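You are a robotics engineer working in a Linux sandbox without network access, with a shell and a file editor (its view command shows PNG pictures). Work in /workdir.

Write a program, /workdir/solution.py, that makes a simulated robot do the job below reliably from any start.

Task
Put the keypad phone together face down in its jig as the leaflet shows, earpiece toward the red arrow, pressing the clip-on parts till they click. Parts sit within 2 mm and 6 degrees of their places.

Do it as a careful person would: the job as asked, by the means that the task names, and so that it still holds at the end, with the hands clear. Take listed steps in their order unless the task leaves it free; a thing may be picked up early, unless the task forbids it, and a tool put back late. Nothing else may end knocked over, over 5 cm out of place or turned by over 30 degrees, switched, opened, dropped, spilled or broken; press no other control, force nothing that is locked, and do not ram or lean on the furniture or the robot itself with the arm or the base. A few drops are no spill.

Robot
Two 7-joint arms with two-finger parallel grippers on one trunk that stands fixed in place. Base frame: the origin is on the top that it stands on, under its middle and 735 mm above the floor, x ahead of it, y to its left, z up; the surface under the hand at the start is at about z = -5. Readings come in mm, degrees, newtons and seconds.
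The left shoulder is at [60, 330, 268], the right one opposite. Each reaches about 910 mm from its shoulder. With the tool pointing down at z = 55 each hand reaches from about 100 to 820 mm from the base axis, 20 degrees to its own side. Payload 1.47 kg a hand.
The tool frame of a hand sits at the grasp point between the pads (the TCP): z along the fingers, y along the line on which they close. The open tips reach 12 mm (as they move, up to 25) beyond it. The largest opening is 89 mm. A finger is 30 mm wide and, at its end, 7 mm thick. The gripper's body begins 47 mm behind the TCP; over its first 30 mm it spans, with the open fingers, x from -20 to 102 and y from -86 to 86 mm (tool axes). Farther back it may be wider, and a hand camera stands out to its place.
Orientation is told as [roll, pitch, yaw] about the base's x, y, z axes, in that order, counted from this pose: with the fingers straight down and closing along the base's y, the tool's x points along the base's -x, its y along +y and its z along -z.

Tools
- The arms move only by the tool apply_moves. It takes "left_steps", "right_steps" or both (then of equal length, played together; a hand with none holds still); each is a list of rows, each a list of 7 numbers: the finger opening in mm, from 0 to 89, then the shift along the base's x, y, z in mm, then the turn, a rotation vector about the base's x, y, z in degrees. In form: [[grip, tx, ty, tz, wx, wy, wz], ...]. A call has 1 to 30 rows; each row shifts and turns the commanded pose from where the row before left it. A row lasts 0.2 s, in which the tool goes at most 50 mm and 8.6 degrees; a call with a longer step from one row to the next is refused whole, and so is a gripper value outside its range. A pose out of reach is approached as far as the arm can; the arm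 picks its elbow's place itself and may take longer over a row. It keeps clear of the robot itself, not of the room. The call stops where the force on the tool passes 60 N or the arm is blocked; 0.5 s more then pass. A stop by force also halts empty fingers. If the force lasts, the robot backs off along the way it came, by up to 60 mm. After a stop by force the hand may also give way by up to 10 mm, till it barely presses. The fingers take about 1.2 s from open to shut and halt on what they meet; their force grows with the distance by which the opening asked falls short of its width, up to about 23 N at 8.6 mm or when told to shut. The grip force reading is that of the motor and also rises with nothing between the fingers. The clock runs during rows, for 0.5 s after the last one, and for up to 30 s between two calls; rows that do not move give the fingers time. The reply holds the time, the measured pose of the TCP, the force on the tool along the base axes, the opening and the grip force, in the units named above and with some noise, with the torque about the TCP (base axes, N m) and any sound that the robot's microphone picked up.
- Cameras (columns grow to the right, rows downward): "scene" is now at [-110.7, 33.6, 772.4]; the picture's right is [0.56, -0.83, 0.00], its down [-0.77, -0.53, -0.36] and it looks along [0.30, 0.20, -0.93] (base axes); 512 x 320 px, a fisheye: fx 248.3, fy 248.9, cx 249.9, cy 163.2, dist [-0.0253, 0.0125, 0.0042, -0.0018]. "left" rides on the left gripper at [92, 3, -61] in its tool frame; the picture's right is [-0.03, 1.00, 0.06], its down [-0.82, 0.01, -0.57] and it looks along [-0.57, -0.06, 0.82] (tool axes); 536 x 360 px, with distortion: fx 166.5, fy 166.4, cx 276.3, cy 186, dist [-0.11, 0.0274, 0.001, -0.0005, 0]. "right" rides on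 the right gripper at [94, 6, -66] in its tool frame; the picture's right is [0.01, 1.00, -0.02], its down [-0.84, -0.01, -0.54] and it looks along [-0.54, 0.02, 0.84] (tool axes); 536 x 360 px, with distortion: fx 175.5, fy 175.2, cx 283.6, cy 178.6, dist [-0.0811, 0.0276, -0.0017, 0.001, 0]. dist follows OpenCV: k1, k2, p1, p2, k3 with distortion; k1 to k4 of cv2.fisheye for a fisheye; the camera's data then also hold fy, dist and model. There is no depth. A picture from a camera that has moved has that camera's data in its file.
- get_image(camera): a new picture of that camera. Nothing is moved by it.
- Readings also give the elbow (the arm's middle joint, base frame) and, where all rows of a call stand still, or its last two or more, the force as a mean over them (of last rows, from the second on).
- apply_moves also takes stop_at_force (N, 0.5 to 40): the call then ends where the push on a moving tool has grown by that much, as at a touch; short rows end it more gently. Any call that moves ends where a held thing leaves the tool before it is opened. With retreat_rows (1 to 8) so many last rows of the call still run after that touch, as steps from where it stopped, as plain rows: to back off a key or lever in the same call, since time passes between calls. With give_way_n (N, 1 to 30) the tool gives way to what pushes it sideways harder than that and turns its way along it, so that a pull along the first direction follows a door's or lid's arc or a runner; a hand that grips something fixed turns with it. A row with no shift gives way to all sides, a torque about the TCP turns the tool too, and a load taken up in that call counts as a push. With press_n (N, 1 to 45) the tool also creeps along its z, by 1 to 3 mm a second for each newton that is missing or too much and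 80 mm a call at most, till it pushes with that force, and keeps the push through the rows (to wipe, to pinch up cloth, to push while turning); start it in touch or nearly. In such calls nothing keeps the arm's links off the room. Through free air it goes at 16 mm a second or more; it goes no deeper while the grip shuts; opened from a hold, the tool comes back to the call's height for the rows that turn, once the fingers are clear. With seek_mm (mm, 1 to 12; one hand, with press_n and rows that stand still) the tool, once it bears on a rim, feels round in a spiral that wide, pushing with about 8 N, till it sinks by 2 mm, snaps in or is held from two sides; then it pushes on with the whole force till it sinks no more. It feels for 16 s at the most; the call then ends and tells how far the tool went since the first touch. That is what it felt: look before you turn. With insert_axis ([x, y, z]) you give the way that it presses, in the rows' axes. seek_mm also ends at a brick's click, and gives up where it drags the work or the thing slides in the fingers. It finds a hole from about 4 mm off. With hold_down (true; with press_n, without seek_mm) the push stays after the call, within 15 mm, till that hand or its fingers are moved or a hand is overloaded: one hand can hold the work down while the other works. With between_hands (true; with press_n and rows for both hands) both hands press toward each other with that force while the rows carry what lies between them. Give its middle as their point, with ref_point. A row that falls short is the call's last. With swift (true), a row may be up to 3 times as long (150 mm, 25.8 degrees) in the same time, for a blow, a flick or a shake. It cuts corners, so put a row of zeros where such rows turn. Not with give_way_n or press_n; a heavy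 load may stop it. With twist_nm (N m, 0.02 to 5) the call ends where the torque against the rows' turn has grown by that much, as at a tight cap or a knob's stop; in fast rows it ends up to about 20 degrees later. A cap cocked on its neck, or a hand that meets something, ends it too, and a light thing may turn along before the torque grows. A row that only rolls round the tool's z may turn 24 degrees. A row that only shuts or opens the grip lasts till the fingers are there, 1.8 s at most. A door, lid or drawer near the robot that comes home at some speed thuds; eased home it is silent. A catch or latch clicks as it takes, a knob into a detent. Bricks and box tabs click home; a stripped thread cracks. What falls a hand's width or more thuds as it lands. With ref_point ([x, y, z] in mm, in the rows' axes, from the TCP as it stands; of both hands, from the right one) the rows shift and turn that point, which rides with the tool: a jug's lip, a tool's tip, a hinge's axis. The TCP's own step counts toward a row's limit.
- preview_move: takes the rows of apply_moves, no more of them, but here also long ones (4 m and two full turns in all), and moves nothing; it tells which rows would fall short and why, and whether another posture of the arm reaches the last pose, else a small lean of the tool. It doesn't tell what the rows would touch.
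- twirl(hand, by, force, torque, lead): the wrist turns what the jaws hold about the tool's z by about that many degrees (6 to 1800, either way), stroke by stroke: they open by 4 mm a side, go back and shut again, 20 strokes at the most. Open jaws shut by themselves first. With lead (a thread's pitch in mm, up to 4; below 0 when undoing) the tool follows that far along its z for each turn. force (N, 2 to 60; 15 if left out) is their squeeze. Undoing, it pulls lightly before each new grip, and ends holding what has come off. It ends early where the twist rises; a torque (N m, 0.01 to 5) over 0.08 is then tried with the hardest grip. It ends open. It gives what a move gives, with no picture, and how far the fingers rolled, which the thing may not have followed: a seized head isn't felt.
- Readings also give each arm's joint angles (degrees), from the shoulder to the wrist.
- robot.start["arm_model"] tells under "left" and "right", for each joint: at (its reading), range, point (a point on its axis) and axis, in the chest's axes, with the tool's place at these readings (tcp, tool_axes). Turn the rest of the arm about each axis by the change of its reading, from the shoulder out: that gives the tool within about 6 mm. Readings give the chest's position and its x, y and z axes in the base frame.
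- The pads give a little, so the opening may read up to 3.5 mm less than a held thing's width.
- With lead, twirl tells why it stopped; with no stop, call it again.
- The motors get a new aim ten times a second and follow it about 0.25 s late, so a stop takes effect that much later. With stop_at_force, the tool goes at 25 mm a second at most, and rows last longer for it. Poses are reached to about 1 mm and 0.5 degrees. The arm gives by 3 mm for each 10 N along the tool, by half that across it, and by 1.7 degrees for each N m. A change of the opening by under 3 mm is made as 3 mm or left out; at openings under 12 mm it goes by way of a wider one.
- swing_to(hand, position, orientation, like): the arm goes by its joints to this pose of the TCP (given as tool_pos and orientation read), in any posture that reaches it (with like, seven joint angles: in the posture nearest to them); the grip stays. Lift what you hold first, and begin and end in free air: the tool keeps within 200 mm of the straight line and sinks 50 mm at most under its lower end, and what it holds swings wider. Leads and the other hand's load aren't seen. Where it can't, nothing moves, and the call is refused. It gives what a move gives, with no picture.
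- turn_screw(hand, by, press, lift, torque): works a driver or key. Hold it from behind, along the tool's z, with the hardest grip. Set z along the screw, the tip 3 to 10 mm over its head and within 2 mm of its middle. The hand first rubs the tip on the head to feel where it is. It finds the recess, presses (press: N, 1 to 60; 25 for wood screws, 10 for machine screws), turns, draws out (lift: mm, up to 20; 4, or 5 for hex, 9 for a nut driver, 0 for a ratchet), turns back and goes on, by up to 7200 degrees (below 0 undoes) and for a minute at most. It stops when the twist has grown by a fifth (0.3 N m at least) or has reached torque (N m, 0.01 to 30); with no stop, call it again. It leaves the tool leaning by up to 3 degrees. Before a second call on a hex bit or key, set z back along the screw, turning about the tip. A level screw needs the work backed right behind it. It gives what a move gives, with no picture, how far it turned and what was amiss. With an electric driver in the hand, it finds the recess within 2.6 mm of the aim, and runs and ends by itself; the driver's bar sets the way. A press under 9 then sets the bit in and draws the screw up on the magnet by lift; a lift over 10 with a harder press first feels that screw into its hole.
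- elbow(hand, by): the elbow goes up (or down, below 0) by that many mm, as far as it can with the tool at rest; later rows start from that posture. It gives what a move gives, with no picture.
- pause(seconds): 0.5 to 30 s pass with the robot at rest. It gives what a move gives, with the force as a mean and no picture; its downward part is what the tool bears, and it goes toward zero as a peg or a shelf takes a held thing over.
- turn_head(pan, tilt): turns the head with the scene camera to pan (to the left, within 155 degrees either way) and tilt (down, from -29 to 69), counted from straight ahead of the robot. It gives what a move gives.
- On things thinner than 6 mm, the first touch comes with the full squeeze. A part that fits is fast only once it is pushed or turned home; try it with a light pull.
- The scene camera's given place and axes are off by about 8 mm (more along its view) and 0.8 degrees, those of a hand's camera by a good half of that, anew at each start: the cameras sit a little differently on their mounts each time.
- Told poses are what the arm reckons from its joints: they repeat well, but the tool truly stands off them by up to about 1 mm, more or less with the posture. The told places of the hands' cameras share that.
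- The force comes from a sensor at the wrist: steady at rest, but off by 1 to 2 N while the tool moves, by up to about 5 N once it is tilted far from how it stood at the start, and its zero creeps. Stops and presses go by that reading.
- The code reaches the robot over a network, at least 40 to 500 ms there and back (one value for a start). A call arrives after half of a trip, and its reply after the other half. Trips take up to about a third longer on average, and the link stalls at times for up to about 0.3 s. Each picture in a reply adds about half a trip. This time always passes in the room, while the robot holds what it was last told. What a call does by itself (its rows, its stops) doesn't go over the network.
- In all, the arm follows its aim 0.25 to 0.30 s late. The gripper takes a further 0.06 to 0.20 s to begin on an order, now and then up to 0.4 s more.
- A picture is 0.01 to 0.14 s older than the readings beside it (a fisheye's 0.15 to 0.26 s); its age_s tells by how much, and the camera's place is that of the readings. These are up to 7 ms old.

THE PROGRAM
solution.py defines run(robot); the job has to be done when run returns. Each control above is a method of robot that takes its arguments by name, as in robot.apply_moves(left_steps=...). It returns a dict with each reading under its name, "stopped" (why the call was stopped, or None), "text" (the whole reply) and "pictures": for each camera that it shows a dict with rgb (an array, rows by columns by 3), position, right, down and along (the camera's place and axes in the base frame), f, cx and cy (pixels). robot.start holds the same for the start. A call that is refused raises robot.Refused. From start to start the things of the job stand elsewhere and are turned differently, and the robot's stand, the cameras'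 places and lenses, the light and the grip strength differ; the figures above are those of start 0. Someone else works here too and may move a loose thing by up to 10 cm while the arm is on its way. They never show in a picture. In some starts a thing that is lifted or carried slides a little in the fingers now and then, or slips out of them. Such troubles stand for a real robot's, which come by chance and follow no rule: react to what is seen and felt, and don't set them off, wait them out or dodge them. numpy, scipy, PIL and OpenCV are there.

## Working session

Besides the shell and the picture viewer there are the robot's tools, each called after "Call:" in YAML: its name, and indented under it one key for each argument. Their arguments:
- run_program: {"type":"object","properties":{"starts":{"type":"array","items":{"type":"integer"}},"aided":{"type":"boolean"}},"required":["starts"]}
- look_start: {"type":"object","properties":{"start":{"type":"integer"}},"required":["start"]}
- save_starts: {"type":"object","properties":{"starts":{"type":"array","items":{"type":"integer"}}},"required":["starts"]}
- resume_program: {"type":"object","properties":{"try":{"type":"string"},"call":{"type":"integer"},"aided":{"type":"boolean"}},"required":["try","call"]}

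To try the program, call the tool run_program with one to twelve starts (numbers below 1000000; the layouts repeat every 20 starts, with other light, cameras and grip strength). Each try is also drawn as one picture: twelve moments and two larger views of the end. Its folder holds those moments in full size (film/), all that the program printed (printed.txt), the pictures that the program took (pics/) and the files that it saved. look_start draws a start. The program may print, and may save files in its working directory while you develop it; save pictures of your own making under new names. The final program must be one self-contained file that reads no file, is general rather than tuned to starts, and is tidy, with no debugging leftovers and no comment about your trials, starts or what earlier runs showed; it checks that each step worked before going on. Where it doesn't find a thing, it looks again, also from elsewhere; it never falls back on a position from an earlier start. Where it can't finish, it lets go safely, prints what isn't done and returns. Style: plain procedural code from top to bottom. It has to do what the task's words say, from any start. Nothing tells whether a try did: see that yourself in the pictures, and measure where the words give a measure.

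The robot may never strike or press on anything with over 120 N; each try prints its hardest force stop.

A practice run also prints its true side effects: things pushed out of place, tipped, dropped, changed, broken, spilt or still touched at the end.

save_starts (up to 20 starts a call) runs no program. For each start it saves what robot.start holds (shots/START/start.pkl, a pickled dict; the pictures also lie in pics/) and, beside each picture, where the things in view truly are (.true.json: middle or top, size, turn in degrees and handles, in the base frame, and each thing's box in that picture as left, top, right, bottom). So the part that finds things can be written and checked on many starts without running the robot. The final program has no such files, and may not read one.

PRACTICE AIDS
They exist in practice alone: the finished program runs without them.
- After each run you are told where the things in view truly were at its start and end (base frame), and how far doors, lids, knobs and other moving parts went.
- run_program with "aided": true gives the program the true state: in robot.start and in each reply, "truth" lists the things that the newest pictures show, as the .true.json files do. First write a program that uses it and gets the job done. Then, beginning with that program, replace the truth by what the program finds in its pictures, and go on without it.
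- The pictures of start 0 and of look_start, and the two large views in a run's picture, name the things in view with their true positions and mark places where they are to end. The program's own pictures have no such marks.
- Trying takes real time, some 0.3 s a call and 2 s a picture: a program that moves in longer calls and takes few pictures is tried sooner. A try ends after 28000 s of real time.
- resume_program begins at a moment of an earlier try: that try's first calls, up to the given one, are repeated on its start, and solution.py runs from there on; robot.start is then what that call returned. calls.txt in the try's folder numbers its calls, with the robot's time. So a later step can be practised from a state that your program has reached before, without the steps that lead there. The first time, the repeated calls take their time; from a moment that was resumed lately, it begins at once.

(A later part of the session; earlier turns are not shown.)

View /workdir/pics/a.png

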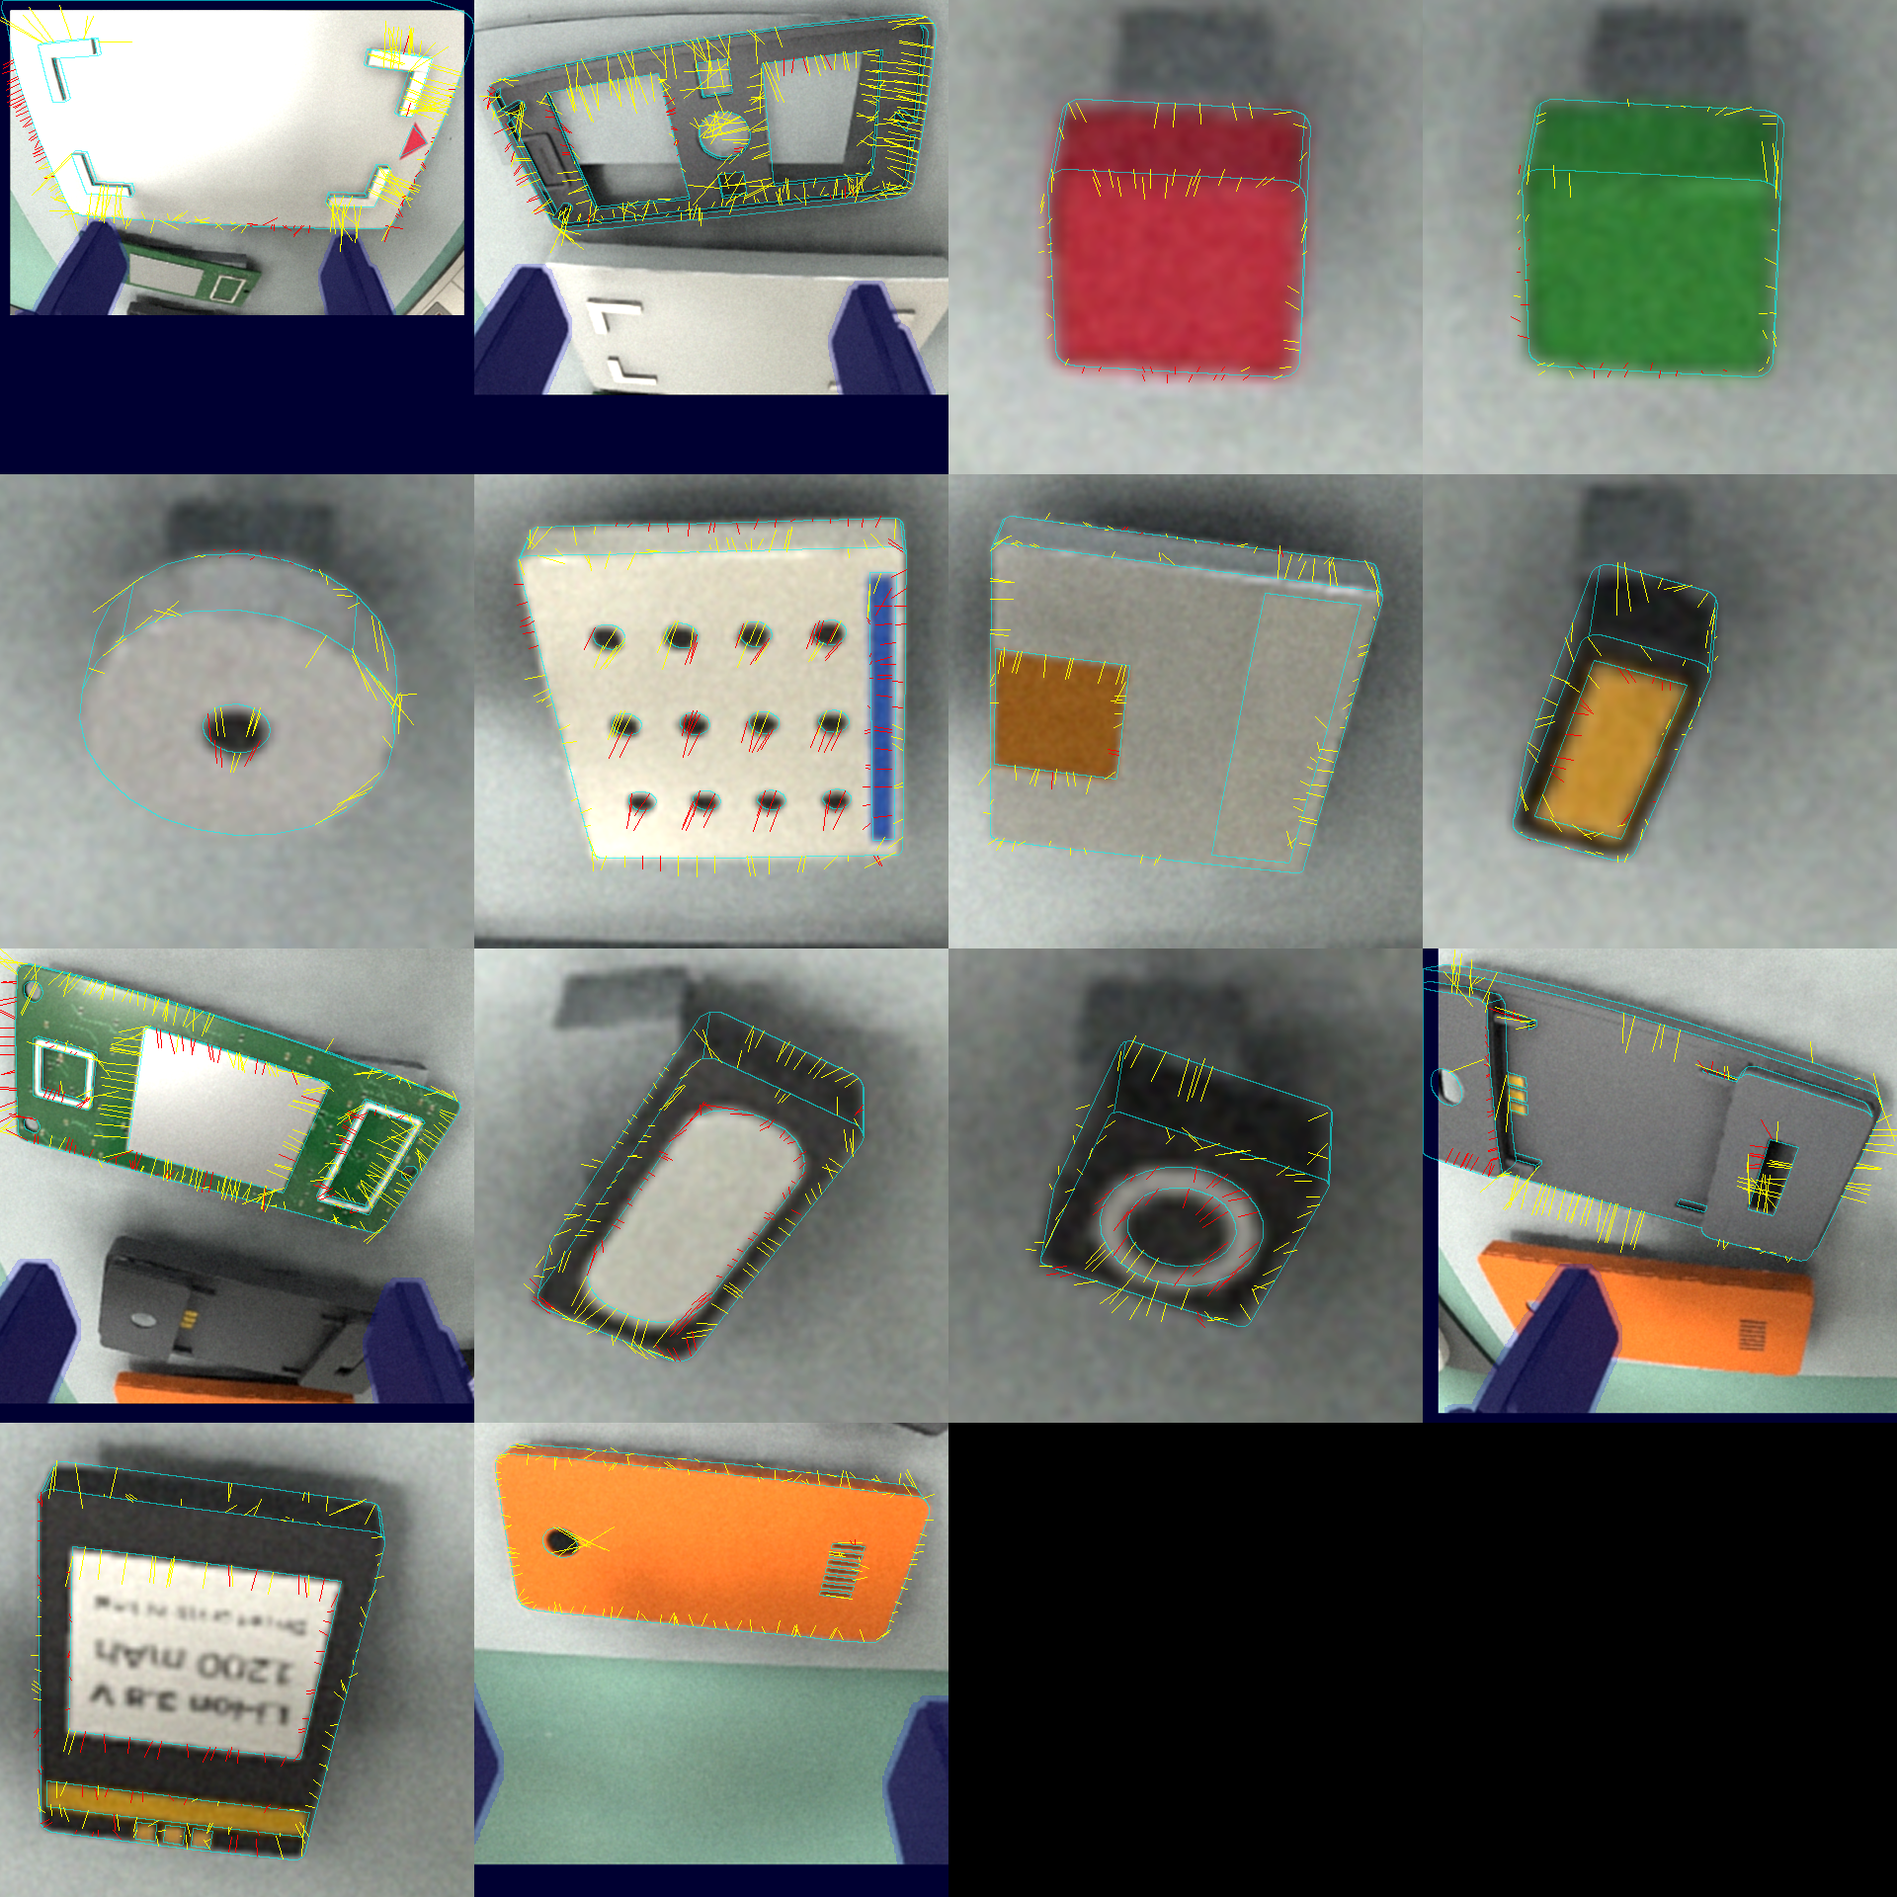

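```bash
cd /workdir && ls -la . src dev runs && cat src/a_head.py src/b_shapes.py
```

```text
.:
total 40
drwxr-xr-x  8 agent agent 4096 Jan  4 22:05 .
drwxr-xr-x 22 root  root  4096 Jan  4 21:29 ..
drwxr-xr-x  2 agent agent 4096 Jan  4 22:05 dev
drwxr-xr-x  2 agent agent 4096 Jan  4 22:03 pics
drwxr-xr-x  6 agent agent 4096 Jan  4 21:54 runs
drwxr-xr-x 62 agent agent 4096 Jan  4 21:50 shots
-rw-r--r--  1 agent agent 3989 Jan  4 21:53 solution.py
drwxr-xr-x  2 agent agent 4096 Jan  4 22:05 src
drwxr-xr-x  3 agent agent 4096 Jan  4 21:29 start0

dev:
total 73364
drwxr-xr-x 2 agent agent     4096 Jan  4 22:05 .
drwxr-xr-x 8 agent agent     4096 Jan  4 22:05 ..
-rw-r--r-- 1 agent agent     2254 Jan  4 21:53 base.py
-rw-r--r-- 1 agent agent     2677 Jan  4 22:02 cal0.py
-rw-r--r-- 1 agent agent      892 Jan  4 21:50 e1.py
-rw-r--r-- 1 agent agent     1712 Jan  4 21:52 e2.py
-rw-r--r-- 1 agent agent     1735 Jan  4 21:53 e3.py
-rw-r--r-- 1 agent agent     1275 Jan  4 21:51 geo.py
-rw-r--r-- 1 agent agent     1864 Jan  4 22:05 lib.py
-rw-r--r-- 1 agent agent     1004 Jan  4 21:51 mont.py
-rw-r--r-- 1 agent agent     1496 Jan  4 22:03 orth.py
-rw-r--r-- 1 agent agent 75037700 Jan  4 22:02 s52.pkl
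-rw-r--r-- 1 agent agent      734 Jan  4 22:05 t1.py
-rw-r--r-- 1 agent agent      937 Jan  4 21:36 tab.py
-rw-r--r-- 1 agent agent    26197 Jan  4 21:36 tab.txt
-rw-r--r-- 1 agent agent      890 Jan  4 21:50 tab2.py

runs:
total 24
drwxr-xr-x 6 agent agent 4096 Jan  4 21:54 .
drwxr-xr-x 8 agent agent 4096 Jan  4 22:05 ..
drwxr-xr-x 3 agent agent 4096 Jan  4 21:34 002_start1
drwxr-xr-x 4 agent agent 4096 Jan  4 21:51 005_start17
drwxr-xr-x 4 agent agent 4096 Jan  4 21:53 006_start14
drwxr-xr-x 4 agent agent 4096 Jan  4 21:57 007_start52

src:
total 32
drwxr-xr-x 2 agent agent 4096 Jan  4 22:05 .
drwxr-xr-x 8 agent agent 4096 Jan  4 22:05 ..
-rw-r--r-- 1 agent agent  200 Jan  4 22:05 a_head.py
-rw-r--r-- 1 agent agent 5097 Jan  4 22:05 b_shapes.py
-rw-r--r-- 1 agent agent 4009 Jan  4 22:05 c_geom.py
-rw-r--r-- 1 agent agent 6993 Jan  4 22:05 d_fit.py
"""Assemble the keypad phone face down in its jig, in the order of the leaflet."""
import cv2
import numpy as np
from scipy.optimize import least_squares
from scipy.spatial.transform import Rotation


# ---------------------------------------------------------------- shapes of the parts
# A part's frame: x across the phone, y toward the earpiece, z up from the part's foot (mm).

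COLOURS = {
    "board": (140, 143, 146), "metal": (175, 175, 175), "white": (210, 207, 195), "grey": (168, 168, 168),
    "band": (185, 185, 175), "case": (62, 62, 66), "black": (38, 38, 38), "hole": (35, 35, 35),
    "red": (170, 40, 52), "green": (45, 130, 58), "circuit": (40, 88, 50), "orange": (200, 85, 35),
    "amber": (180, 110, 35), "gold": (195, 150, 55), "yellow": (190, 150, 35), "blue": (45, 80, 160),
}
PAINTS = list(COLOURS)


def outline(width, length, radius=0.0, x=0.0, y=0.0):
    """Counter-clockwise rounded rectangle, in short pieces so that a lens may bend its sides."""
    corners = []
    for quarter, (sx, sy) in enumerate([(1, 1), (-1, 1), (-1, -1), (1, -1)]):
        for angle in np.radians(90 * quarter + np.linspace(0, 90, 7 if radius else 1)):
            corners.append((x + sx * (width / 2 - radius) + radius * np.cos(angle),
                            y + sy * (length / 2 - radius) + radius * np.sin(angle)))
    corners = np.array(corners)
    return np.concatenate([np.linspace(a, b, int(np.ceil(np.linalg.norm(b - a) / 8 - 1e-6)), endpoint=False)
                           for a, b in zip(corners, np.roll(corners, -1, 0))])


def circle(radius, x=0.0, y=0.0):
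    return outline(2 * radius, 2 * radius, radius, x, y)


def solid(colour, foot, top, *rings, holes=()):
    """Upright prisms over the rings; with foot == top they are flat prints."""
    return {"paint": PAINTS.index(colour), "foot": foot, "top": top,
            "rings": [*rings, *(hole[::-1] for hole in holes)]}


def jig_corner(sx, sy):
    ring = np.array([(28.4, 45.8), (33.6, 45.8), (33.6, 57), (33.6, 68.7), (23, 68.7), (12, 68.7),
                     (12, 63.4), (28.4, 63.4)]) * (sx, sy)
    return ring[::sx * sy]


SHAPES = {
    "jig": [solid("metal", 0, 16, outline(104, 172, 6)),
            solid("red", 16, 16, np.array([(-7.0, 73.0), (7.0, 73.0), (0.0, 83.0)])),
            solid("white", 16, 19, *(jig_corner(sx, sy) for sx in (-1, 1) for sy in (-1, 1)))],
    "front shell": [solid("case", 0, 1.6, outline(56, 126, 5),
                          holes=[outline(42.8, 34.8, y=28.5), outline(39.8, 32.8, y=-33.5), circle(7.9, y=-4),
                                 outline(9.8, 8.8, x=-17.5, y=-4), outline(9.8, 8.8, x=17.5, y=-4)]),
                    solid("case", 1.6, 4, outline(56, 126, 5), holes=[outline(52, 122, 3)]),
                    solid("case", 1.6, 10.5, circle(1.8, -19, 56), circle(1.8, 19, 56), circle(1.8, 0, -56.7))],
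    "red call key": [solid("red", 3, 8, outline(13, 12, 1))],
    "green call key": [solid("green", 3, 8, outline(13, 12, 1))],
    "round menu key": [solid("grey", 3, 8, circle(9.5)), solid("black", 8, 8, circle(2))],
    "keypad": [solid("white", 3, 8, outline(46, 38, 1)),
               solid("black", 8, 8, *(circle(1.6, 12.6 * i, 3.8 * j) for i in (-1, 0, 1) for j in (-3, -1, 1, 3))),
               solid("blue", 8, 8, outline(40, 2.5, y=16.75))],
    "display": [solid("metal", 3, 8, outline(46, 40, 1)),
                solid("band", 8, 8, outline(42, 10, y=13)),
                solid("amber", 8, 8, outline(18, 14.5, y=-12.25))],
    "earpiece": [solid("black", 0, 5.6, outline(16, 7, 1)), solid("gold", 5.6, 5.6, outline(12.4, 5))],
    "circuit board": [solid("circuit", 0, 1.6, outline(50, 120, 3)),
                      solid("hole", 1.6, 1.6, circle(2.4, -19, 55.6), circle(2.4, 19, 55.6), circle(2.4, 0, -56.7)),
                      solid("metal", 1.6, 2.6, outline(36, 48, y=2)),
                      solid("white", 1.6, 3.6, outline(16, 16, 0.5, y=46), outline(34, 18, 0.5, y=-42),
                            holes=[outline(13, 13, y=46), outline(31, 15, y=-42)])],
    "ringer speaker": [solid("black", 0, 5.6, outline(30, 14, 1.5)), solid("metal", 5.6, 5.6, outline(24, 10, 4.5))],
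    "camera": [solid("black", 0, 5.6, outline(12, 12, 0.5)),
               solid("metal", 5.9, 5.9, circle(4.3), holes=[circle(2.9)])],
    "rear frame": [solid("case", 0, 7.5, outline(56, 126, 5)),
                   solid("gold", 7.5, 7.5, *(outline(2.8, 5, x=x, y=28.7) for x in (-4, 0, 4))),
                   solid("case", 7.5, 10.5, *(outline(1.5, 8.5, x=x, y=y) for x in (-20.2, 20.2) for y in (-23.2, 27.2))),
                   solid("case", 7.5, 14, outline(50, 28.5, 3, y=45.75), outline(50, 32.5, 3, y=-43.75)),
                   solid("hole", 14, 14, circle(5, y=46), outline(22, 7, y=-42))],
    "battery": [solid("black", 0, 6.2, outline(38, 58, 1.5)),
                solid("white", 6.2, 6.2, outline(30.4, 29.4, y=-7.2)),
                solid("yellow", 6.2, 6.2, outline(36.4, 5.3, y=20.8)),
                solid("gold", 6.2, 6.2, *(outline(2.7, 3.7, x=x, y=26.4) for x in (-4, 0, 4)))],
    "back cover": [solid("orange", 0, 8, outline(56, 126, 5)),
                   solid("hole", 8, 8, circle(5.2, y=46)),
                   solid("black", 8, 8, *(outline(1.4, 10, x=3 * i, y=-42) for i in range(-3, 4)))],
}
```

```bash
cd /workdir && cat src/c_geom.py src/d_fit.py
```

```text
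# ---------------------------------------------------------------- poses and projection

def pose(position=(0, 0, 0), turn=(0, 0, 0)):
    """4 x 4 pose from a position and a rotation vector in degrees."""
    matrix = np.eye(4)
    matrix[:3, :3] = Rotation.from_rotvec(turn, degrees=True).as_matrix()
    matrix[:3, 3] = position
    return matrix


def level_pose(position, yaw):
    return pose(position, (0, 0, yaw))


def moved(frame, step):
    """The frame after a shift and a turn (six numbers) along its own axes."""
    return frame @ pose(step[:3], step[3:])


def between(frame, other):
    """The six numbers that move the frame to the other one."""
    step = np.linalg.solve(frame, other)
    return np.r_[step[:3, 3], Rotation.from_matrix(step[:3, :3]).as_rotvec(degrees=True)]


def placed(frame, points):
    return np.asarray(points, float) @ frame[:3, :3].T + frame[:3, 3]


def at_height(points, z):
    return np.column_stack([points, np.broadcast_to(z, len(points))])


def yaw_of(frame):
    return np.degrees(np.arctan2(-frame[0, 1], frame[1, 1]))


def tilt_of(frame):
    return np.degrees(np.arccos(min(1.0, abs(frame[2, 2]))))


def lens(view, points):
    """Pixels of points given in the camera's frame."""
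    depth = np.maximum(points[..., 2], 0.3 * np.hypot(points[..., 0], points[..., 1]) + 1e-6)
    x, y, k = points[..., 0] / depth, points[..., 1] / depth, view["dist"]
    r2 = x * x + y * y
    if view["model"] == "fisheye":
        angle = np.arctan(np.sqrt(r2))
        gain = angle * np.polyval([*k[3::-1], 1], angle ** 2) / np.sqrt(r2 + 1e-12)
        u, v = x * gain, y * gain
    else:
        edge = np.minimum(r2, 1.7 * (view["cx"] ** 2 + view["cy"] ** 2) / view["f"] ** 2)
        gain = np.polyval([k[4], k[1], k[0], 1], edge)
        u = x * gain + 2 * k[2] * x * y + k[3] * (r2 + 2 * x * x)
        v = y * gain + k[2] * (r2 + 2 * y * y) + 2 * k[3] * x * y
    return np.stack([view["f"] * u + view["cx"], view["fy"] * v + view["cy"]], -1)


def project(view, frame, points):
    """Pixels of points given in a frame that stands in the base frame."""
    return lens(view, placed(np.linalg.solve(view["pose"], frame), points))


def unproject(view, frame, pixels, heights):
    """The points of the frame, at the given heights in it, that the pixels show."""
    centre, focus = np.array([view["cx"], view["cy"]]), np.array([view["f"], view["fy"]])
    rays = at_height((pixels - centre) / focus, 1.0)
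    for _ in range(12):
        rays[:, :2] += 0.8 * (pixels - lens(view, rays)) / focus
    camera = np.linalg.solve(frame, view["pose"])
    rays = rays @ camera[:3, :3].T
    return camera[:3, 3] + rays * ((heights - camera[2, 3]) / rays[:, 2])[:, None]


def draw(shape, to_pixels, eye, size):
    """Face labels (3 * paint, + 1 or 2 on side walls) and heights of a shape seen from the eye."""
    labels, heights = np.zeros(size[::-1], np.uint8), np.zeros(size[::-1], np.uint8)
    for part in shape:
        tops, faces = [], []
        for ring in part["rings"]:
            top = to_pixels(at_height(ring, part["top"]))
            tops.append(top)
            if eye is not None and part["top"] > part["foot"]:
                foot = to_pixels(at_height(ring, part["foot"]))
                walls = np.stack([top, np.roll(top, -1, 0), np.roll(foot, -1, 0), foot], 1)
                side, sight = np.roll(ring, -1, 0) - ring, eye[:2] - ring
                facing = side[:, 1] * sight[:, 0] > side[:, 0] * sight[:, 1]
                across = np.abs(side[:, 0]) > np.abs(side[:, 1])
                faces += [(walls[facing & across], 1), (walls[facing & ~across], 2)]
        for polygons, kind in [*faces, (tops, 0)]:
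            polygons = [np.round(polygon * 16).astype(np.int32) for polygon in polygons]
            if polygons:
                cv2.fillPoly(labels, polygons, 3 * part["paint"] + kind, shift=4)
                cv2.fillPoly(heights, polygons, round(4 * part["foot" if kind else "top"]), shift=4)
    return labels, heights


# ---------------------------------------------------------------- fitting a shape to pictures

TILE = 9
WALL_SHADE = 0.65


def coverage(view, shape, frame, shrink):
    """The patch of the picture around a shape, and how much of each pixel each face fills."""
    hull = np.concatenate([at_height(ring, z) for part in shape for ring in part["rings"]
                           for z in (part["foot"], part["top"])])
    pixels = project(view, frame, hull)
    low = np.maximum(pixels.min(0).astype(int) - TILE * shrink, 0)
    size = (np.minimum(pixels.max(0).astype(int) + TILE * shrink, view["clear"].shape[::-1]) - low) // shrink
    if size.min() <= TILE:
        return None
    fine = int(np.clip(np.sqrt(8e5 / size.prod()), 3, 12))
    labels, heights = draw(shape, lambda points: (project(view, frame, points) - low + 0.5) * fine / shrink - 0.5,
                           np.linalg.solve(frame, view["pose"])[:3, 3], size * fine)
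    faces = np.flatnonzero(np.bincount(labels[::2, ::2].ravel()))
    blur = max(view["blur"] / shrink, 0.3)
    shares = [cv2.resize(cv2.compare(labels, int(face), cv2.CMP_EQ), size, interpolation=cv2.INTER_AREA)
              for face in faces]
    shares = np.dstack([cv2.GaussianBlur(share / np.float32(255), (0, 0), np.hypot(blur, 0.6)) for share in shares])
    window = np.s_[low[1]:low[1] + size[1] * shrink, low[0]:low[0] + size[0] * shrink]
    rgb = cv2.resize(view["rgb"][window].astype(np.float32), size, interpolation=cv2.INTER_AREA)
    clear = cv2.resize(view["clear"][window].astype(np.float32), size, interpolation=cv2.INTER_AREA) > 0.99
    heights = cv2.dilate(heights[fine // 2::fine, fine // 2::fine], np.ones((5, 5), np.uint8)) / 4
    return {"low": low, "faces": faces, "shares": shares, "heights": heights, "clear": clear,
            "rgb": cv2.GaussianBlur(rgb, (0, 0), 0.6)}


def face_colours(faces, shares, rgb):
    """One colour for each face that explains the pixels best; walls are darker than their tops."""
    paints = np.unique(faces // 3)
    tie = (faces[:, None] // 3 == paints) * np.where(faces % 3, WALL_SHADE, 1)[:, None]
    mix = shares @ tie
    usual = np.array([COLOURS[PAINTS[paint]] for paint in paints], float)
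    usual *= rgb.sum(0) / (mix @ usual).sum(0)
    return tie @ np.linalg.solve(mix.T @ mix + np.eye(len(paints)), mix.T @ rgb + usual)


def edge_marks(view, shape, frame, shrink=1):
    """Compare the drawn shape with the picture in small tiles along its edges.

    Each tile has colours of its own, so shade and glare do little harm. It yields a point of the
    shape, the pixel where that point is seen, and a 2 x 2 weight (the inverse of its uncertainty).
    """
    patch = coverage(view, shape, frame, shrink)
    if patch is None:
        return None
    down, across = np.gradient(patch["shares"], axis=(0, 1))
    strength = (across ** 2 + down ** 2).sum(2) * patch["clear"]
    half, cell = TILE // 2, int(np.clip(np.sqrt(strength.size) / 22, 3, 7))
    inner = strength[half:-half, half:-half]
    ny, nx = inner.shape[0] // cell, inner.shape[1] // cell
    cells = inner[:ny * cell, :nx * cell].reshape(ny, cell, nx, cell).swapaxes(1, 2).reshape(ny, nx, cell * cell)
    row, column = np.nonzero(cells.max(2) > 0.5 * strength.max() + 1e-3)
    if len(row) < 3:
        return None
    best = cells.argmax(2)[row, column]
    row, column = row * cell + best // cell + half, column * cell + best % cell + half
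    dy, dx = np.mgrid[-half:half + 1, -half:half + 1].reshape(2, -1)
    tiles = (row[:, None] + dy, column[:, None] + dx)
    weight = (patch["clear"][tiles] * np.exp(-(dx ** 2 + dy ** 2) / (4 * 2.8 ** 2)))[..., None]
    shares, rgb = patch["shares"][tiles] * weight, patch["rgb"][tiles] * weight

    usual = face_colours(patch["faces"], shares.reshape(-1, shares.shape[2]), rgb.reshape(-1, 3))
    stiffness = np.diag((8 / (0.25 * np.abs(usual).max(1) + 6)) ** 2)
    solver = np.linalg.solve(shares.swapaxes(1, 2) @ shares + stiffness, shares.swapaxes(1, 2))
    colours = usual + solver @ (rgb - shares @ usual)
    rest = (rgb - shares @ colours).reshape(len(row), -1, 1)
    slopes = [-(gradient[tiles] * weight) @ colours for gradient in (across, down)]
    free = np.stack([(slope - shares @ (solver @ slope)).reshape(len(row), -1) for slope in slopes], 2)
    slopes = np.stack([slope.reshape(len(row), -1) for slope in slopes], 1)
    firmness, pull = slopes @ free, slopes @ rest
    count = 3 * (weight ** 2).sum(1, keepdims=True)
    noise = (rest ** 2).sum(1, keepdims=True) / count + 1
    damping = 0.02 * np.trace(firmness, axis1=1, axis2=2)[:, None, None] + noise
    shift = np.linalg.solve(firmness + damping * np.eye(2), pull)
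    noise = ((rest - free @ shift) ** 2).sum(1) / count[:, 0] + 1
    values, axes = np.linalg.eigh(firmness)
    values = np.maximum(values - 0.05 * values[:, 1:], 1e-6) / (20 * noise)
    sureness = np.sqrt(values / (1 + 0.12 ** 2 * values)) / shrink

    centres = patch["low"] + (np.column_stack([column, row]) + 0.5) * shrink - 0.5
    points = unproject(view, frame, centres, patch["heights"][row, column])
    return {"view": view, "points": points, "pixels": project(view, frame, points) + shrink * shift[..., 0],
            "weights": sureness[..., None] * axes.swapaxes(1, 2)}


def mark_errors(marks, frame):
    offsets = project(marks["view"], frame, marks["points"]) - marks["pixels"]
    return (marks["weights"] @ offsets[..., None])[..., 0]


def robust_step(errors_at, start, leeway):
    """Parameters near zero (within the leeway) that make most of the errors small, and their spread."""
    values, prior = np.array(start, float), np.diag(1 / np.square(leeway))
    errors = errors_at(values)
    slopes = np.stack([(errors_at(values + 0.01 * axis) - errors) / 0.01 for axis in np.eye(len(values))], 2)
    step = np.zeros(len(values))
    for _ in range(8):
        size = np.linalg.norm(errors + slopes @ step, axis=1)
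        trust = 1 / (1 + (size / max(1.5, 1.5 * np.median(size))) ** 2)
        weighted = (slopes * trust[:, None, None]).reshape(-1, len(values)).T
        firmness = weighted @ slopes.reshape(-1, len(values)) + prior
        step = -np.linalg.solve(firmness, weighted @ errors.ravel() + prior @ values)
    return values + step, np.sqrt(np.diag(np.linalg.inv(firmness)))


def fit(views, shape, guess, leeway, stages=(2, 2, 1, 1, 1, 1, 1)):
    """The pose, within about the leeway (mm, degrees) of the guess, at which the shape meets the pictures."""
    step = np.zeros(6)
    for shrink in stages:
        marks = [edge_marks(view, shape, moved(guess, step), shrink) for view in views]
        marks = [mark for mark in marks if mark]
        if not marks:
            continue
        last = step
        step, _ = robust_step(lambda s: np.concatenate([mark_errors(mark, moved(guess, s)) for mark in marks]),
                              step, leeway)
        if shrink == 1 and np.abs(step - last).max() < 0.04:
            break
    return moved(guess, step)
```

```bash
cd /workdir && cat dev/lib.py dev/geo.py dev/mont.py dev/base.py dev/e3.py dev/t1.py dev/cal0.py
```

```text
import sys,glob,pickle,time,json
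sys.path.insert(0,'/workdir/dev')
for _f in sorted(glob.glob('/workdir/src/*.py')): exec(compile(open(_f).read(),_f,'exec'))
from mont import mont
import geo
np.set_printoptions(precision=2,suppress=True,linewidth=170)
TN={'jig':'phone jig','circuit board':'green circuit board','battery':'small battery','back cover':'orange back cover'}
def true_pose(T,n):
    t=T[TN.get(n,n)]; return level_pose([*t['centre'][:2],t['foot_top_z'][0]],t['yaw'])
def mkview(p,blur=0.7):
    v={k:p[k] for k in('rgb','f','fy','cx','cy','dist','model')}; P=np.eye(4); P[:3,:3]=geo.camR(p); P[:3,3]=p['position']
    v['pose']=P; v['blur']=blur; v['clear']=np.ones(p['rgb'].shape[:2],bool); return v
def overlay(view,shape,frame,N=480,marks=True,gain=1.3,margin=12):
    hull=np.concatenate([at_height(r,z) for s in shape for r in s['rings'] for z in(s['foot'],s['top'])]); px=project(view,frame,hull)
    px=np.clip(px,0,[536,360]); lo=px.min(0)-margin; hi=px.max(0)+margin; k=N/(hi-lo).max()
    im=cv2.warpAffine(view['rgb'],np.array([[k,0,-k*lo[0]],[0,k,-k*lo[1]]]),(N,N),flags=cv2.INTER_CUBIC)
    cl=cv2.warpAffine(view['clear'].astype(np.uint8),np.array([[k,0,-k*lo[0]],[0,k,-k*lo[1]]]),(N,N))
    im=np.clip(im*gain,0,255).astype(np.uint8); im[cl==0]=im[cl==0]*0.8+np.array([0,0,50])
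    lab,_=draw(shape,lambda p:(project(view,frame,p)-lo)*k,np.linalg.solve(frame,view['pose'])[:3,3],np.array([N,N]))
    e=(lab!=np.roll(lab,1,0))|(lab!=np.roll(lab,1,1)); im[e]=im[e]*0.4+np.array([0,150,150])
    m=edge_marks(view,shape,frame) if marks else None
    if m:
        a=project(view,frame,m['points'])
        for p,q,w in zip(a,m['pixels'],m['weights']):
            s=np.linalg.norm(w[1])
            if s>2: cv2.line(im,tuple(((p-lo)*k).astype(int)),tuple(((p-lo)*k+(q-p)*25).astype(int)),(255,0,0) if s>5 else (255,255,0),1)
    return im
import numpy as np, cv2, pickle, json, glob
from scipy.spatial.transform import Rotation as Rot
def camR(p):
    M=np.array([p['right'],p['down'],p['along']],float).T
    u,_,v=np.linalg.svd(M); return u@v
def proj_cam(p,Q):
    z=np.maximum(Q[...,2],1e-3); x=Q[...,0]/z; y=Q[...,1]/z; d=p['dist']
    if p['model']=='fisheye':
        r=np.hypot(x,y)+1e-9; t=np.arctan(r); t2=t*t
        k=t*(1+t2*(d[0]+t2*(d[1]+t2*(d[2]+t2*d[3]))))/r; X=x*k;Y=y*k
    else:
        r2=x*x+y*y; k=1+r2*(d[0]+r2*(d[1]+r2*d[4]))
        X=x*k+2*d[2]*x*y+d[3]*(r2+2*x*x); Y=y*k+d[2]*(r2+2*y*y)+2*d[3]*x*y
        bad=(1+3*d[0]*r2+5*d[1]*r2*r2<0.1)|(r2>9); X=np.where(bad,99,X)
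    return np.stack([p['f']*X+p['cx'],p['fy']*Y+p['cy']],-1)
def proj(p,P): return proj_cam(p,(P-p['position'])@camR(p))
def plane(p,o,u,v,w,h,interp=cv2.INTER_CUBIC):
    a,b=np.meshgrid(np.arange(w),np.arange(h))
    P=np.array(o)+a[...,None]*np.array(u)+b[...,None]*np.array(v)
    m=np.clip(proj(p,P),-1e4,1e4).astype(np.float32)
    return cv2.remap(p['rgb'],m[...,0],m[...,1],interp)
def start(s):
    d=pickle.load(open(f'/workdir/shots/{s}/start.pkl','rb')); t={}
    for f in glob.glob(f'/workdir/shots/{s}/pics/*.true.json'):
        for th in json.load(open(f))['things']: t[th['name']]=th
    return d,t
import pickle,sys,cv2,numpy as np
def mont(ims,cols,scale=1,out='/workdir/pics/a.png',labels=None):
    ims=[cv2.resize(i,None,fx=scale,fy=scale,interpolation=cv2.INTER_CUBIC) if scale!=1 else i.copy() for i in ims]
    ims=[np.dstack([i]*3) if i.ndim==2 else i for i in ims]
    H=max(i.shape[0] for i in ims);W=max(i.shape[1] for i in ims)
    rows=-(-len(ims)//cols); M=np.zeros((rows*H,cols*W,3),np.uint8)
    for k,i in enumerate(ims):
        i=np.ascontiguousarray(np.clip(i,0,255).astype(np.uint8))
        if labels is not None: cv2.putText(i,str(labels[k]),(3,14),0,0.45,(255,255,0),1)
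        M[k//cols*H:k//cols*H+i.shape[0],k%cols*W:k%cols*W+i.shape[1]]=i
    cv2.imwrite(out,M[...,::-1])
if __name__=='__main__':
    S=pickle.load(open(sys.argv[1]+'/shots.pkl','rb'))
    idx=eval(sys.argv[2])
    mont([S[i]['pic']['rgb'][::-1,::-1] for i in idx],int(sys.argv[3]),float(sys.argv[4]),labels=[f"{i} {S[i]['tag']}" for i in idx],out=sys.argv[5] if len(sys.argv)>5 else '/workdir/pics/a.png')
import numpy as np, pickle, time, os
from scipy.spatial.transform import Rotation as Rot
R0=np.diag([-1.,1,-1])
def Rrpy(r,p,y): return Rot.from_euler('xyz',[r,p,y],degrees=True).as_matrix()@R0
SH={'left':np.array([60,330.]),'right':np.array([60,-330.])}
class Bot:
    def __init__(s,robot):
        s.r=robot; s.last=robot.start; s.grip={h:89 for h in SH}; s.shots=[]; s.truth={}; s.note(robot.start)
        s.p={h:np.array(robot.start[h+'_tool_pos']) for h in SH}; s.yaw={h:robot.start[h+'_orientation'][2] for h in SH}; s.log=[]
    def note(s,r):
        if 'left_tool_pos' in r: s.last=r
        for t in r.get('truth',[]) or []: s.truth[t['name']]=t
        return r
    def move(s,h,p,yaw=None,grip=None,step=45,ang=8,still=0,**kw):
        if yaw is None: yaw=s.yaw[h]
        if grip is not None: s.grip[h]=grip
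        d=np.array(p,float)-s.p[h]; w=np.array([0,0,yaw-s.yaw[h]])
        n=int(max(1,np.ceil(np.linalg.norm(d)/step),np.ceil(np.linalg.norm(w)/ang)))
        rows=[[s.grip[h],*(d/n),*(w/n)]]*n+[[s.grip[h],0,0,0,0,0,0]]*still
        s.p[h]=np.array(p,float); s.yaw[h]=yaw
        for i in range(0,len(rows),30):
            r=s.note(s.r.apply_moves(**{h+'_steps':[[float(v) for v in x] for x in rows[i:i+30]]},**kw))
            s.log.append((h,s.p[h].copy(),yaw,{k:v for k,v in r.items() if k not in('pictures','truth')}))
            if r['stopped'] or 'out of reach' in r['text']:
                if not kw: print('!!',r['text'][r['text'].find('left_elbow'):])
                s.p[h]=np.array(r[h+'_tool_pos']); y=r[h+'_orientation'][2]; s.yaw[h]=y+360*round((yaw-y)/360)
                break
        return r
    def shot(s,h,tag=''):
        r=s.note(s.r.get_image(camera=h))
        s.shots.append(dict(tag=tag,hand=h,pic=r['pictures'][h],reading={k:v for k,v in s.last.items() if k not in('pictures','arm_model')},truth=r.get('truth')))
        return r
    def save(s,name='shots.pkl'): pickle.dump(s.shots,open(name,'wb')); pickle.dump(s.log,open('log.pkl','wb'))
    def show(s,h,t=''):
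        r=s.last; print(t,r['stopped'],(np.array(r[h+'_tool_pos'])-s.p[h]).round(1),r[h+'_tool_pos'],r[h+'_orientation'],'F',r[h+'_force'],'g',r[h+'_grip_width'],r[h+'_finger_force'],r[h+'_joint angles'],r[h+'_elbow'],r['time_s'])
def run(robot):
    b=Bot(robot); h='right'; T=dict(b.truth)
    b.move('left',[400,480,300],20)
    J=np.array(T['phone jig']['centre']); a=T['phone jig']['yaw']+90; zb=T['phone jig']['foot_top_z'][0]
    ex=np.array([np.cos(np.radians(a)),np.sin(np.radians(a))])
    b.move(h,[J[0],J[1],200],-90); b.show(h)
    for i in range(3): b.note(robot.pause(seconds=0.5)); b.show(h,'pause')
    for d in ([.3,0,0],[.3,0,0],[.3,0,0],[-.3,0,0],[-.3,0,0],[-.3,0,0],[0,.3,0],[0,.3,0],[0,-.3,0],[0,-.3,0],[0,0,-.3],[0,0,-.3],[0,0,.3],[0,0,.3],[0,0,-10],[0,0,-10],[0,0,10]):
        b.move(h,b.p[h]+d); b.show(h,d)
    b.shot(h,'top'); T.update(b.truth)
    order=['red call key','green call key','round menu key','display','keypad','earpiece','front shell','phone jig','green circuit board','camera','ringer speaker','small battery','rear frame','orange back cover']
    for k,yaw in enumerate((-90,-180,-270,0)):
        yaw+=a
        b.move(h,[J[0],J[1],zb+90]); b.move(h,b.p[h],yaw)
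        u=np.array([np.cos(np.radians(yaw)),np.sin(np.radians(yaw))])
        for n in order[::1 if k%2==0 else -1]:
            c=np.array(T[n]['centre'][:2]); big=max(T[n]['size'])>100
            if big: V=[(c-40*ex+u*45,zb+50),(c+u*45,zb+50),(c+40*ex+u*45,zb+50),(c+u*5,zb+90)]
            elif max(T[n]['size'])>35: V=[(c+u*50,zb+45),(c+u*5,zb+45)]
            else: V=[(c+u*62,zb+45),(c+u*5,zb+45)]
            for p,z in V:
                d=np.linalg.norm(p-SH[h])
                if d>700 or d<225 or (p-J[:2])@ex>135 or (k==3 and p[1]<-210): continue
                b.move(h,[*p,z],still=1); b.show(h,n)
                if b.last['right_elbow'][1]<-410: b.note(robot.elbow(hand=h,by=60)); b.show(h,'elbow')
                b.shot(h,n)
    b.save()
from lib import *
S=pickle.load(open('/workdir/dev/s52.pkl','rb')); d,T=geo.start(52)
mx=np.percentile([s['pic']['rgb'].mean(2) for s in S[::3]],85,axis=0); clear=cv2.dilate((mx<70).astype(np.uint8),np.ones((9,9)))==0
V=[dict(mkview(s['pic']),clear=clear,tag=s['tag']) for s in S]
if __name__=='__main__':
  ims=[]
  for n in SHAPES:
    vs=[v for v in V if v['tag']==TN.get(n,n)]; t=time.time(); G=true_pose(T,n)
    F=fit(vs,SHAPES[n],G,[5,5,5,3,3,5]); t=time.time()-t
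    one=np.array([between(F,fit([v],SHAPES[n],moved(F,[1,-1,0,0,0,1]),[5,5,.001,.001,.001,5]))[[0,1,5]] for v in vs])
    print(n,between(G,F),'single rms',np.sqrt((one**2).mean(0)),'t',round(t/len(vs),2))
    ims.append(overlay(vs[1],SHAPES[n],F))
  mont(ims,4)
import sys;sys.path.insert(0,'/workdir/dev')
from geo import *; from mont import mont
from scipy.optimize import least_squares
from scipy import ndimage as ni
S=pickle.load(open('/workdir/runs/007_start52/shots.pkl','rb'))
d,T=start(52)
def corr(p,x):
    q=dict(p); R=camR(p); q['position']=p['position']+R@x[:3]; R=R@Rot.from_rotvec(x[3:6],degrees=True).as_matrix()
    q['right'],q['down'],q['along']=R.T
    if len(x)>6: q['f']=p['f']*(1+x[6]); q['fy']=p['fy']*(1+x[6]); q['dist']=p['dist']+[x[7],0,0,0,0]; q['cx']=p['cx']+x[8]; q['cy']=p['cy']+x[9]
    return q
def frame(n,z):
    a=np.radians(T[n]['yaw']); return np.array([*T[n]['centre'][:2],z]),np.array([np.cos(a),np.sin(a),0]),np.array([-np.sin(a),np.cos(a),0])
x=np.zeros(6)
obs=[]
for i,s in enumerate(S):
    for n,L,cnt in (('keypad',70,12),('round menu key',36,1)):
        c,u,v=frame(n,21); p=s['pic']; k=6
        im=plane(p,c-u*L/2-v*L/2,u/k,v/k,L*k,L*k).astype(float).mean(2)
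        if (im[L*k//6:-L*k//6,L*k//6:-L*k//6]==0).any(): continue
        bg=cv2.morphologyEx(cv2.GaussianBlur(im,(0,0),1),cv2.MORPH_CLOSE,cv2.getStructuringElement(cv2.MORPH_ELLIPSE,(35,35)))
        lab,m=ni.label(im<0.62*bg); P=[]
        for j,sl in enumerate(ni.find_objects(lab)):
            hh=sl[0].stop-sl[0].start; ww=sl[1].stop-sl[1].start; A=(lab==j+1)
            if 12<hh<28 and 12<ww<28 and abs(hh-ww)<5 and A.sum()>0.68*hh*ww:
                yy,xx=ni.center_of_mass(A*(0.7*bg-im)); P.append((xx/k-L/2,yy/k-L/2))
        if len(P)!=cnt: continue
        P=np.array(P); P=P[np.argsort(P[:,1])]
        if cnt==12: P=np.concatenate([r[np.argsort(r[:,0])] for r in P.reshape(4,3,2)])
        uv=proj(p,c+P[:,:1]*u+P[:,1:]*v)
        for j in range(cnt): obs.append((i,j if cnt==12 else 12,uv[j],c+P[j,0]*u+P[j,1]*v))
print(len(obs),sorted({o[0] for o in obs}))
X0=np.array([np.mean([o[3] for o in obs if o[1]==j],0) for j in range(13)])
for nx in (10,6):
    def res(z):
        X=z[nx:].reshape(-1,3); C={i:corr(S[i]['pic'],z[:nx]) for i in {o[0] for o in obs}}
        return np.r_[np.concatenate([proj(C[i],X[j])-uv for i,j,uv,_ in obs]),(X[:12,2].mean()-21)*10]
    r=least_squares(res,np.r_[np.zeros(nx),X0.ravel()],loss='soft_l1'); x=r.x[:nx]; X=r.x[nx:].reshape(-1,3)
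    print(x.round(3),np.sqrt((r.fun**2).mean()))
c,u,v=frame('keypad',21); print(np.c_[(X-c)@u,(X-c)@v,X[:,2]].round(2))
e=r.fun[:-1].reshape(-1,2)
for i in sorted({o[0] for o in obs}):
    m=[k for k,o in enumerate(obs) if o[0]==i]; print(i,S[i]['reading']['right_orientation'][2],len(m),e[m].mean(0).round(2),e[m].std(0).round(2))
for s in S: s['told']=s['pic']; s['pic']=corr(s['pic'],x)
pickle.dump(S,open('/workdir/dev/s52.pkl','wb'))
```

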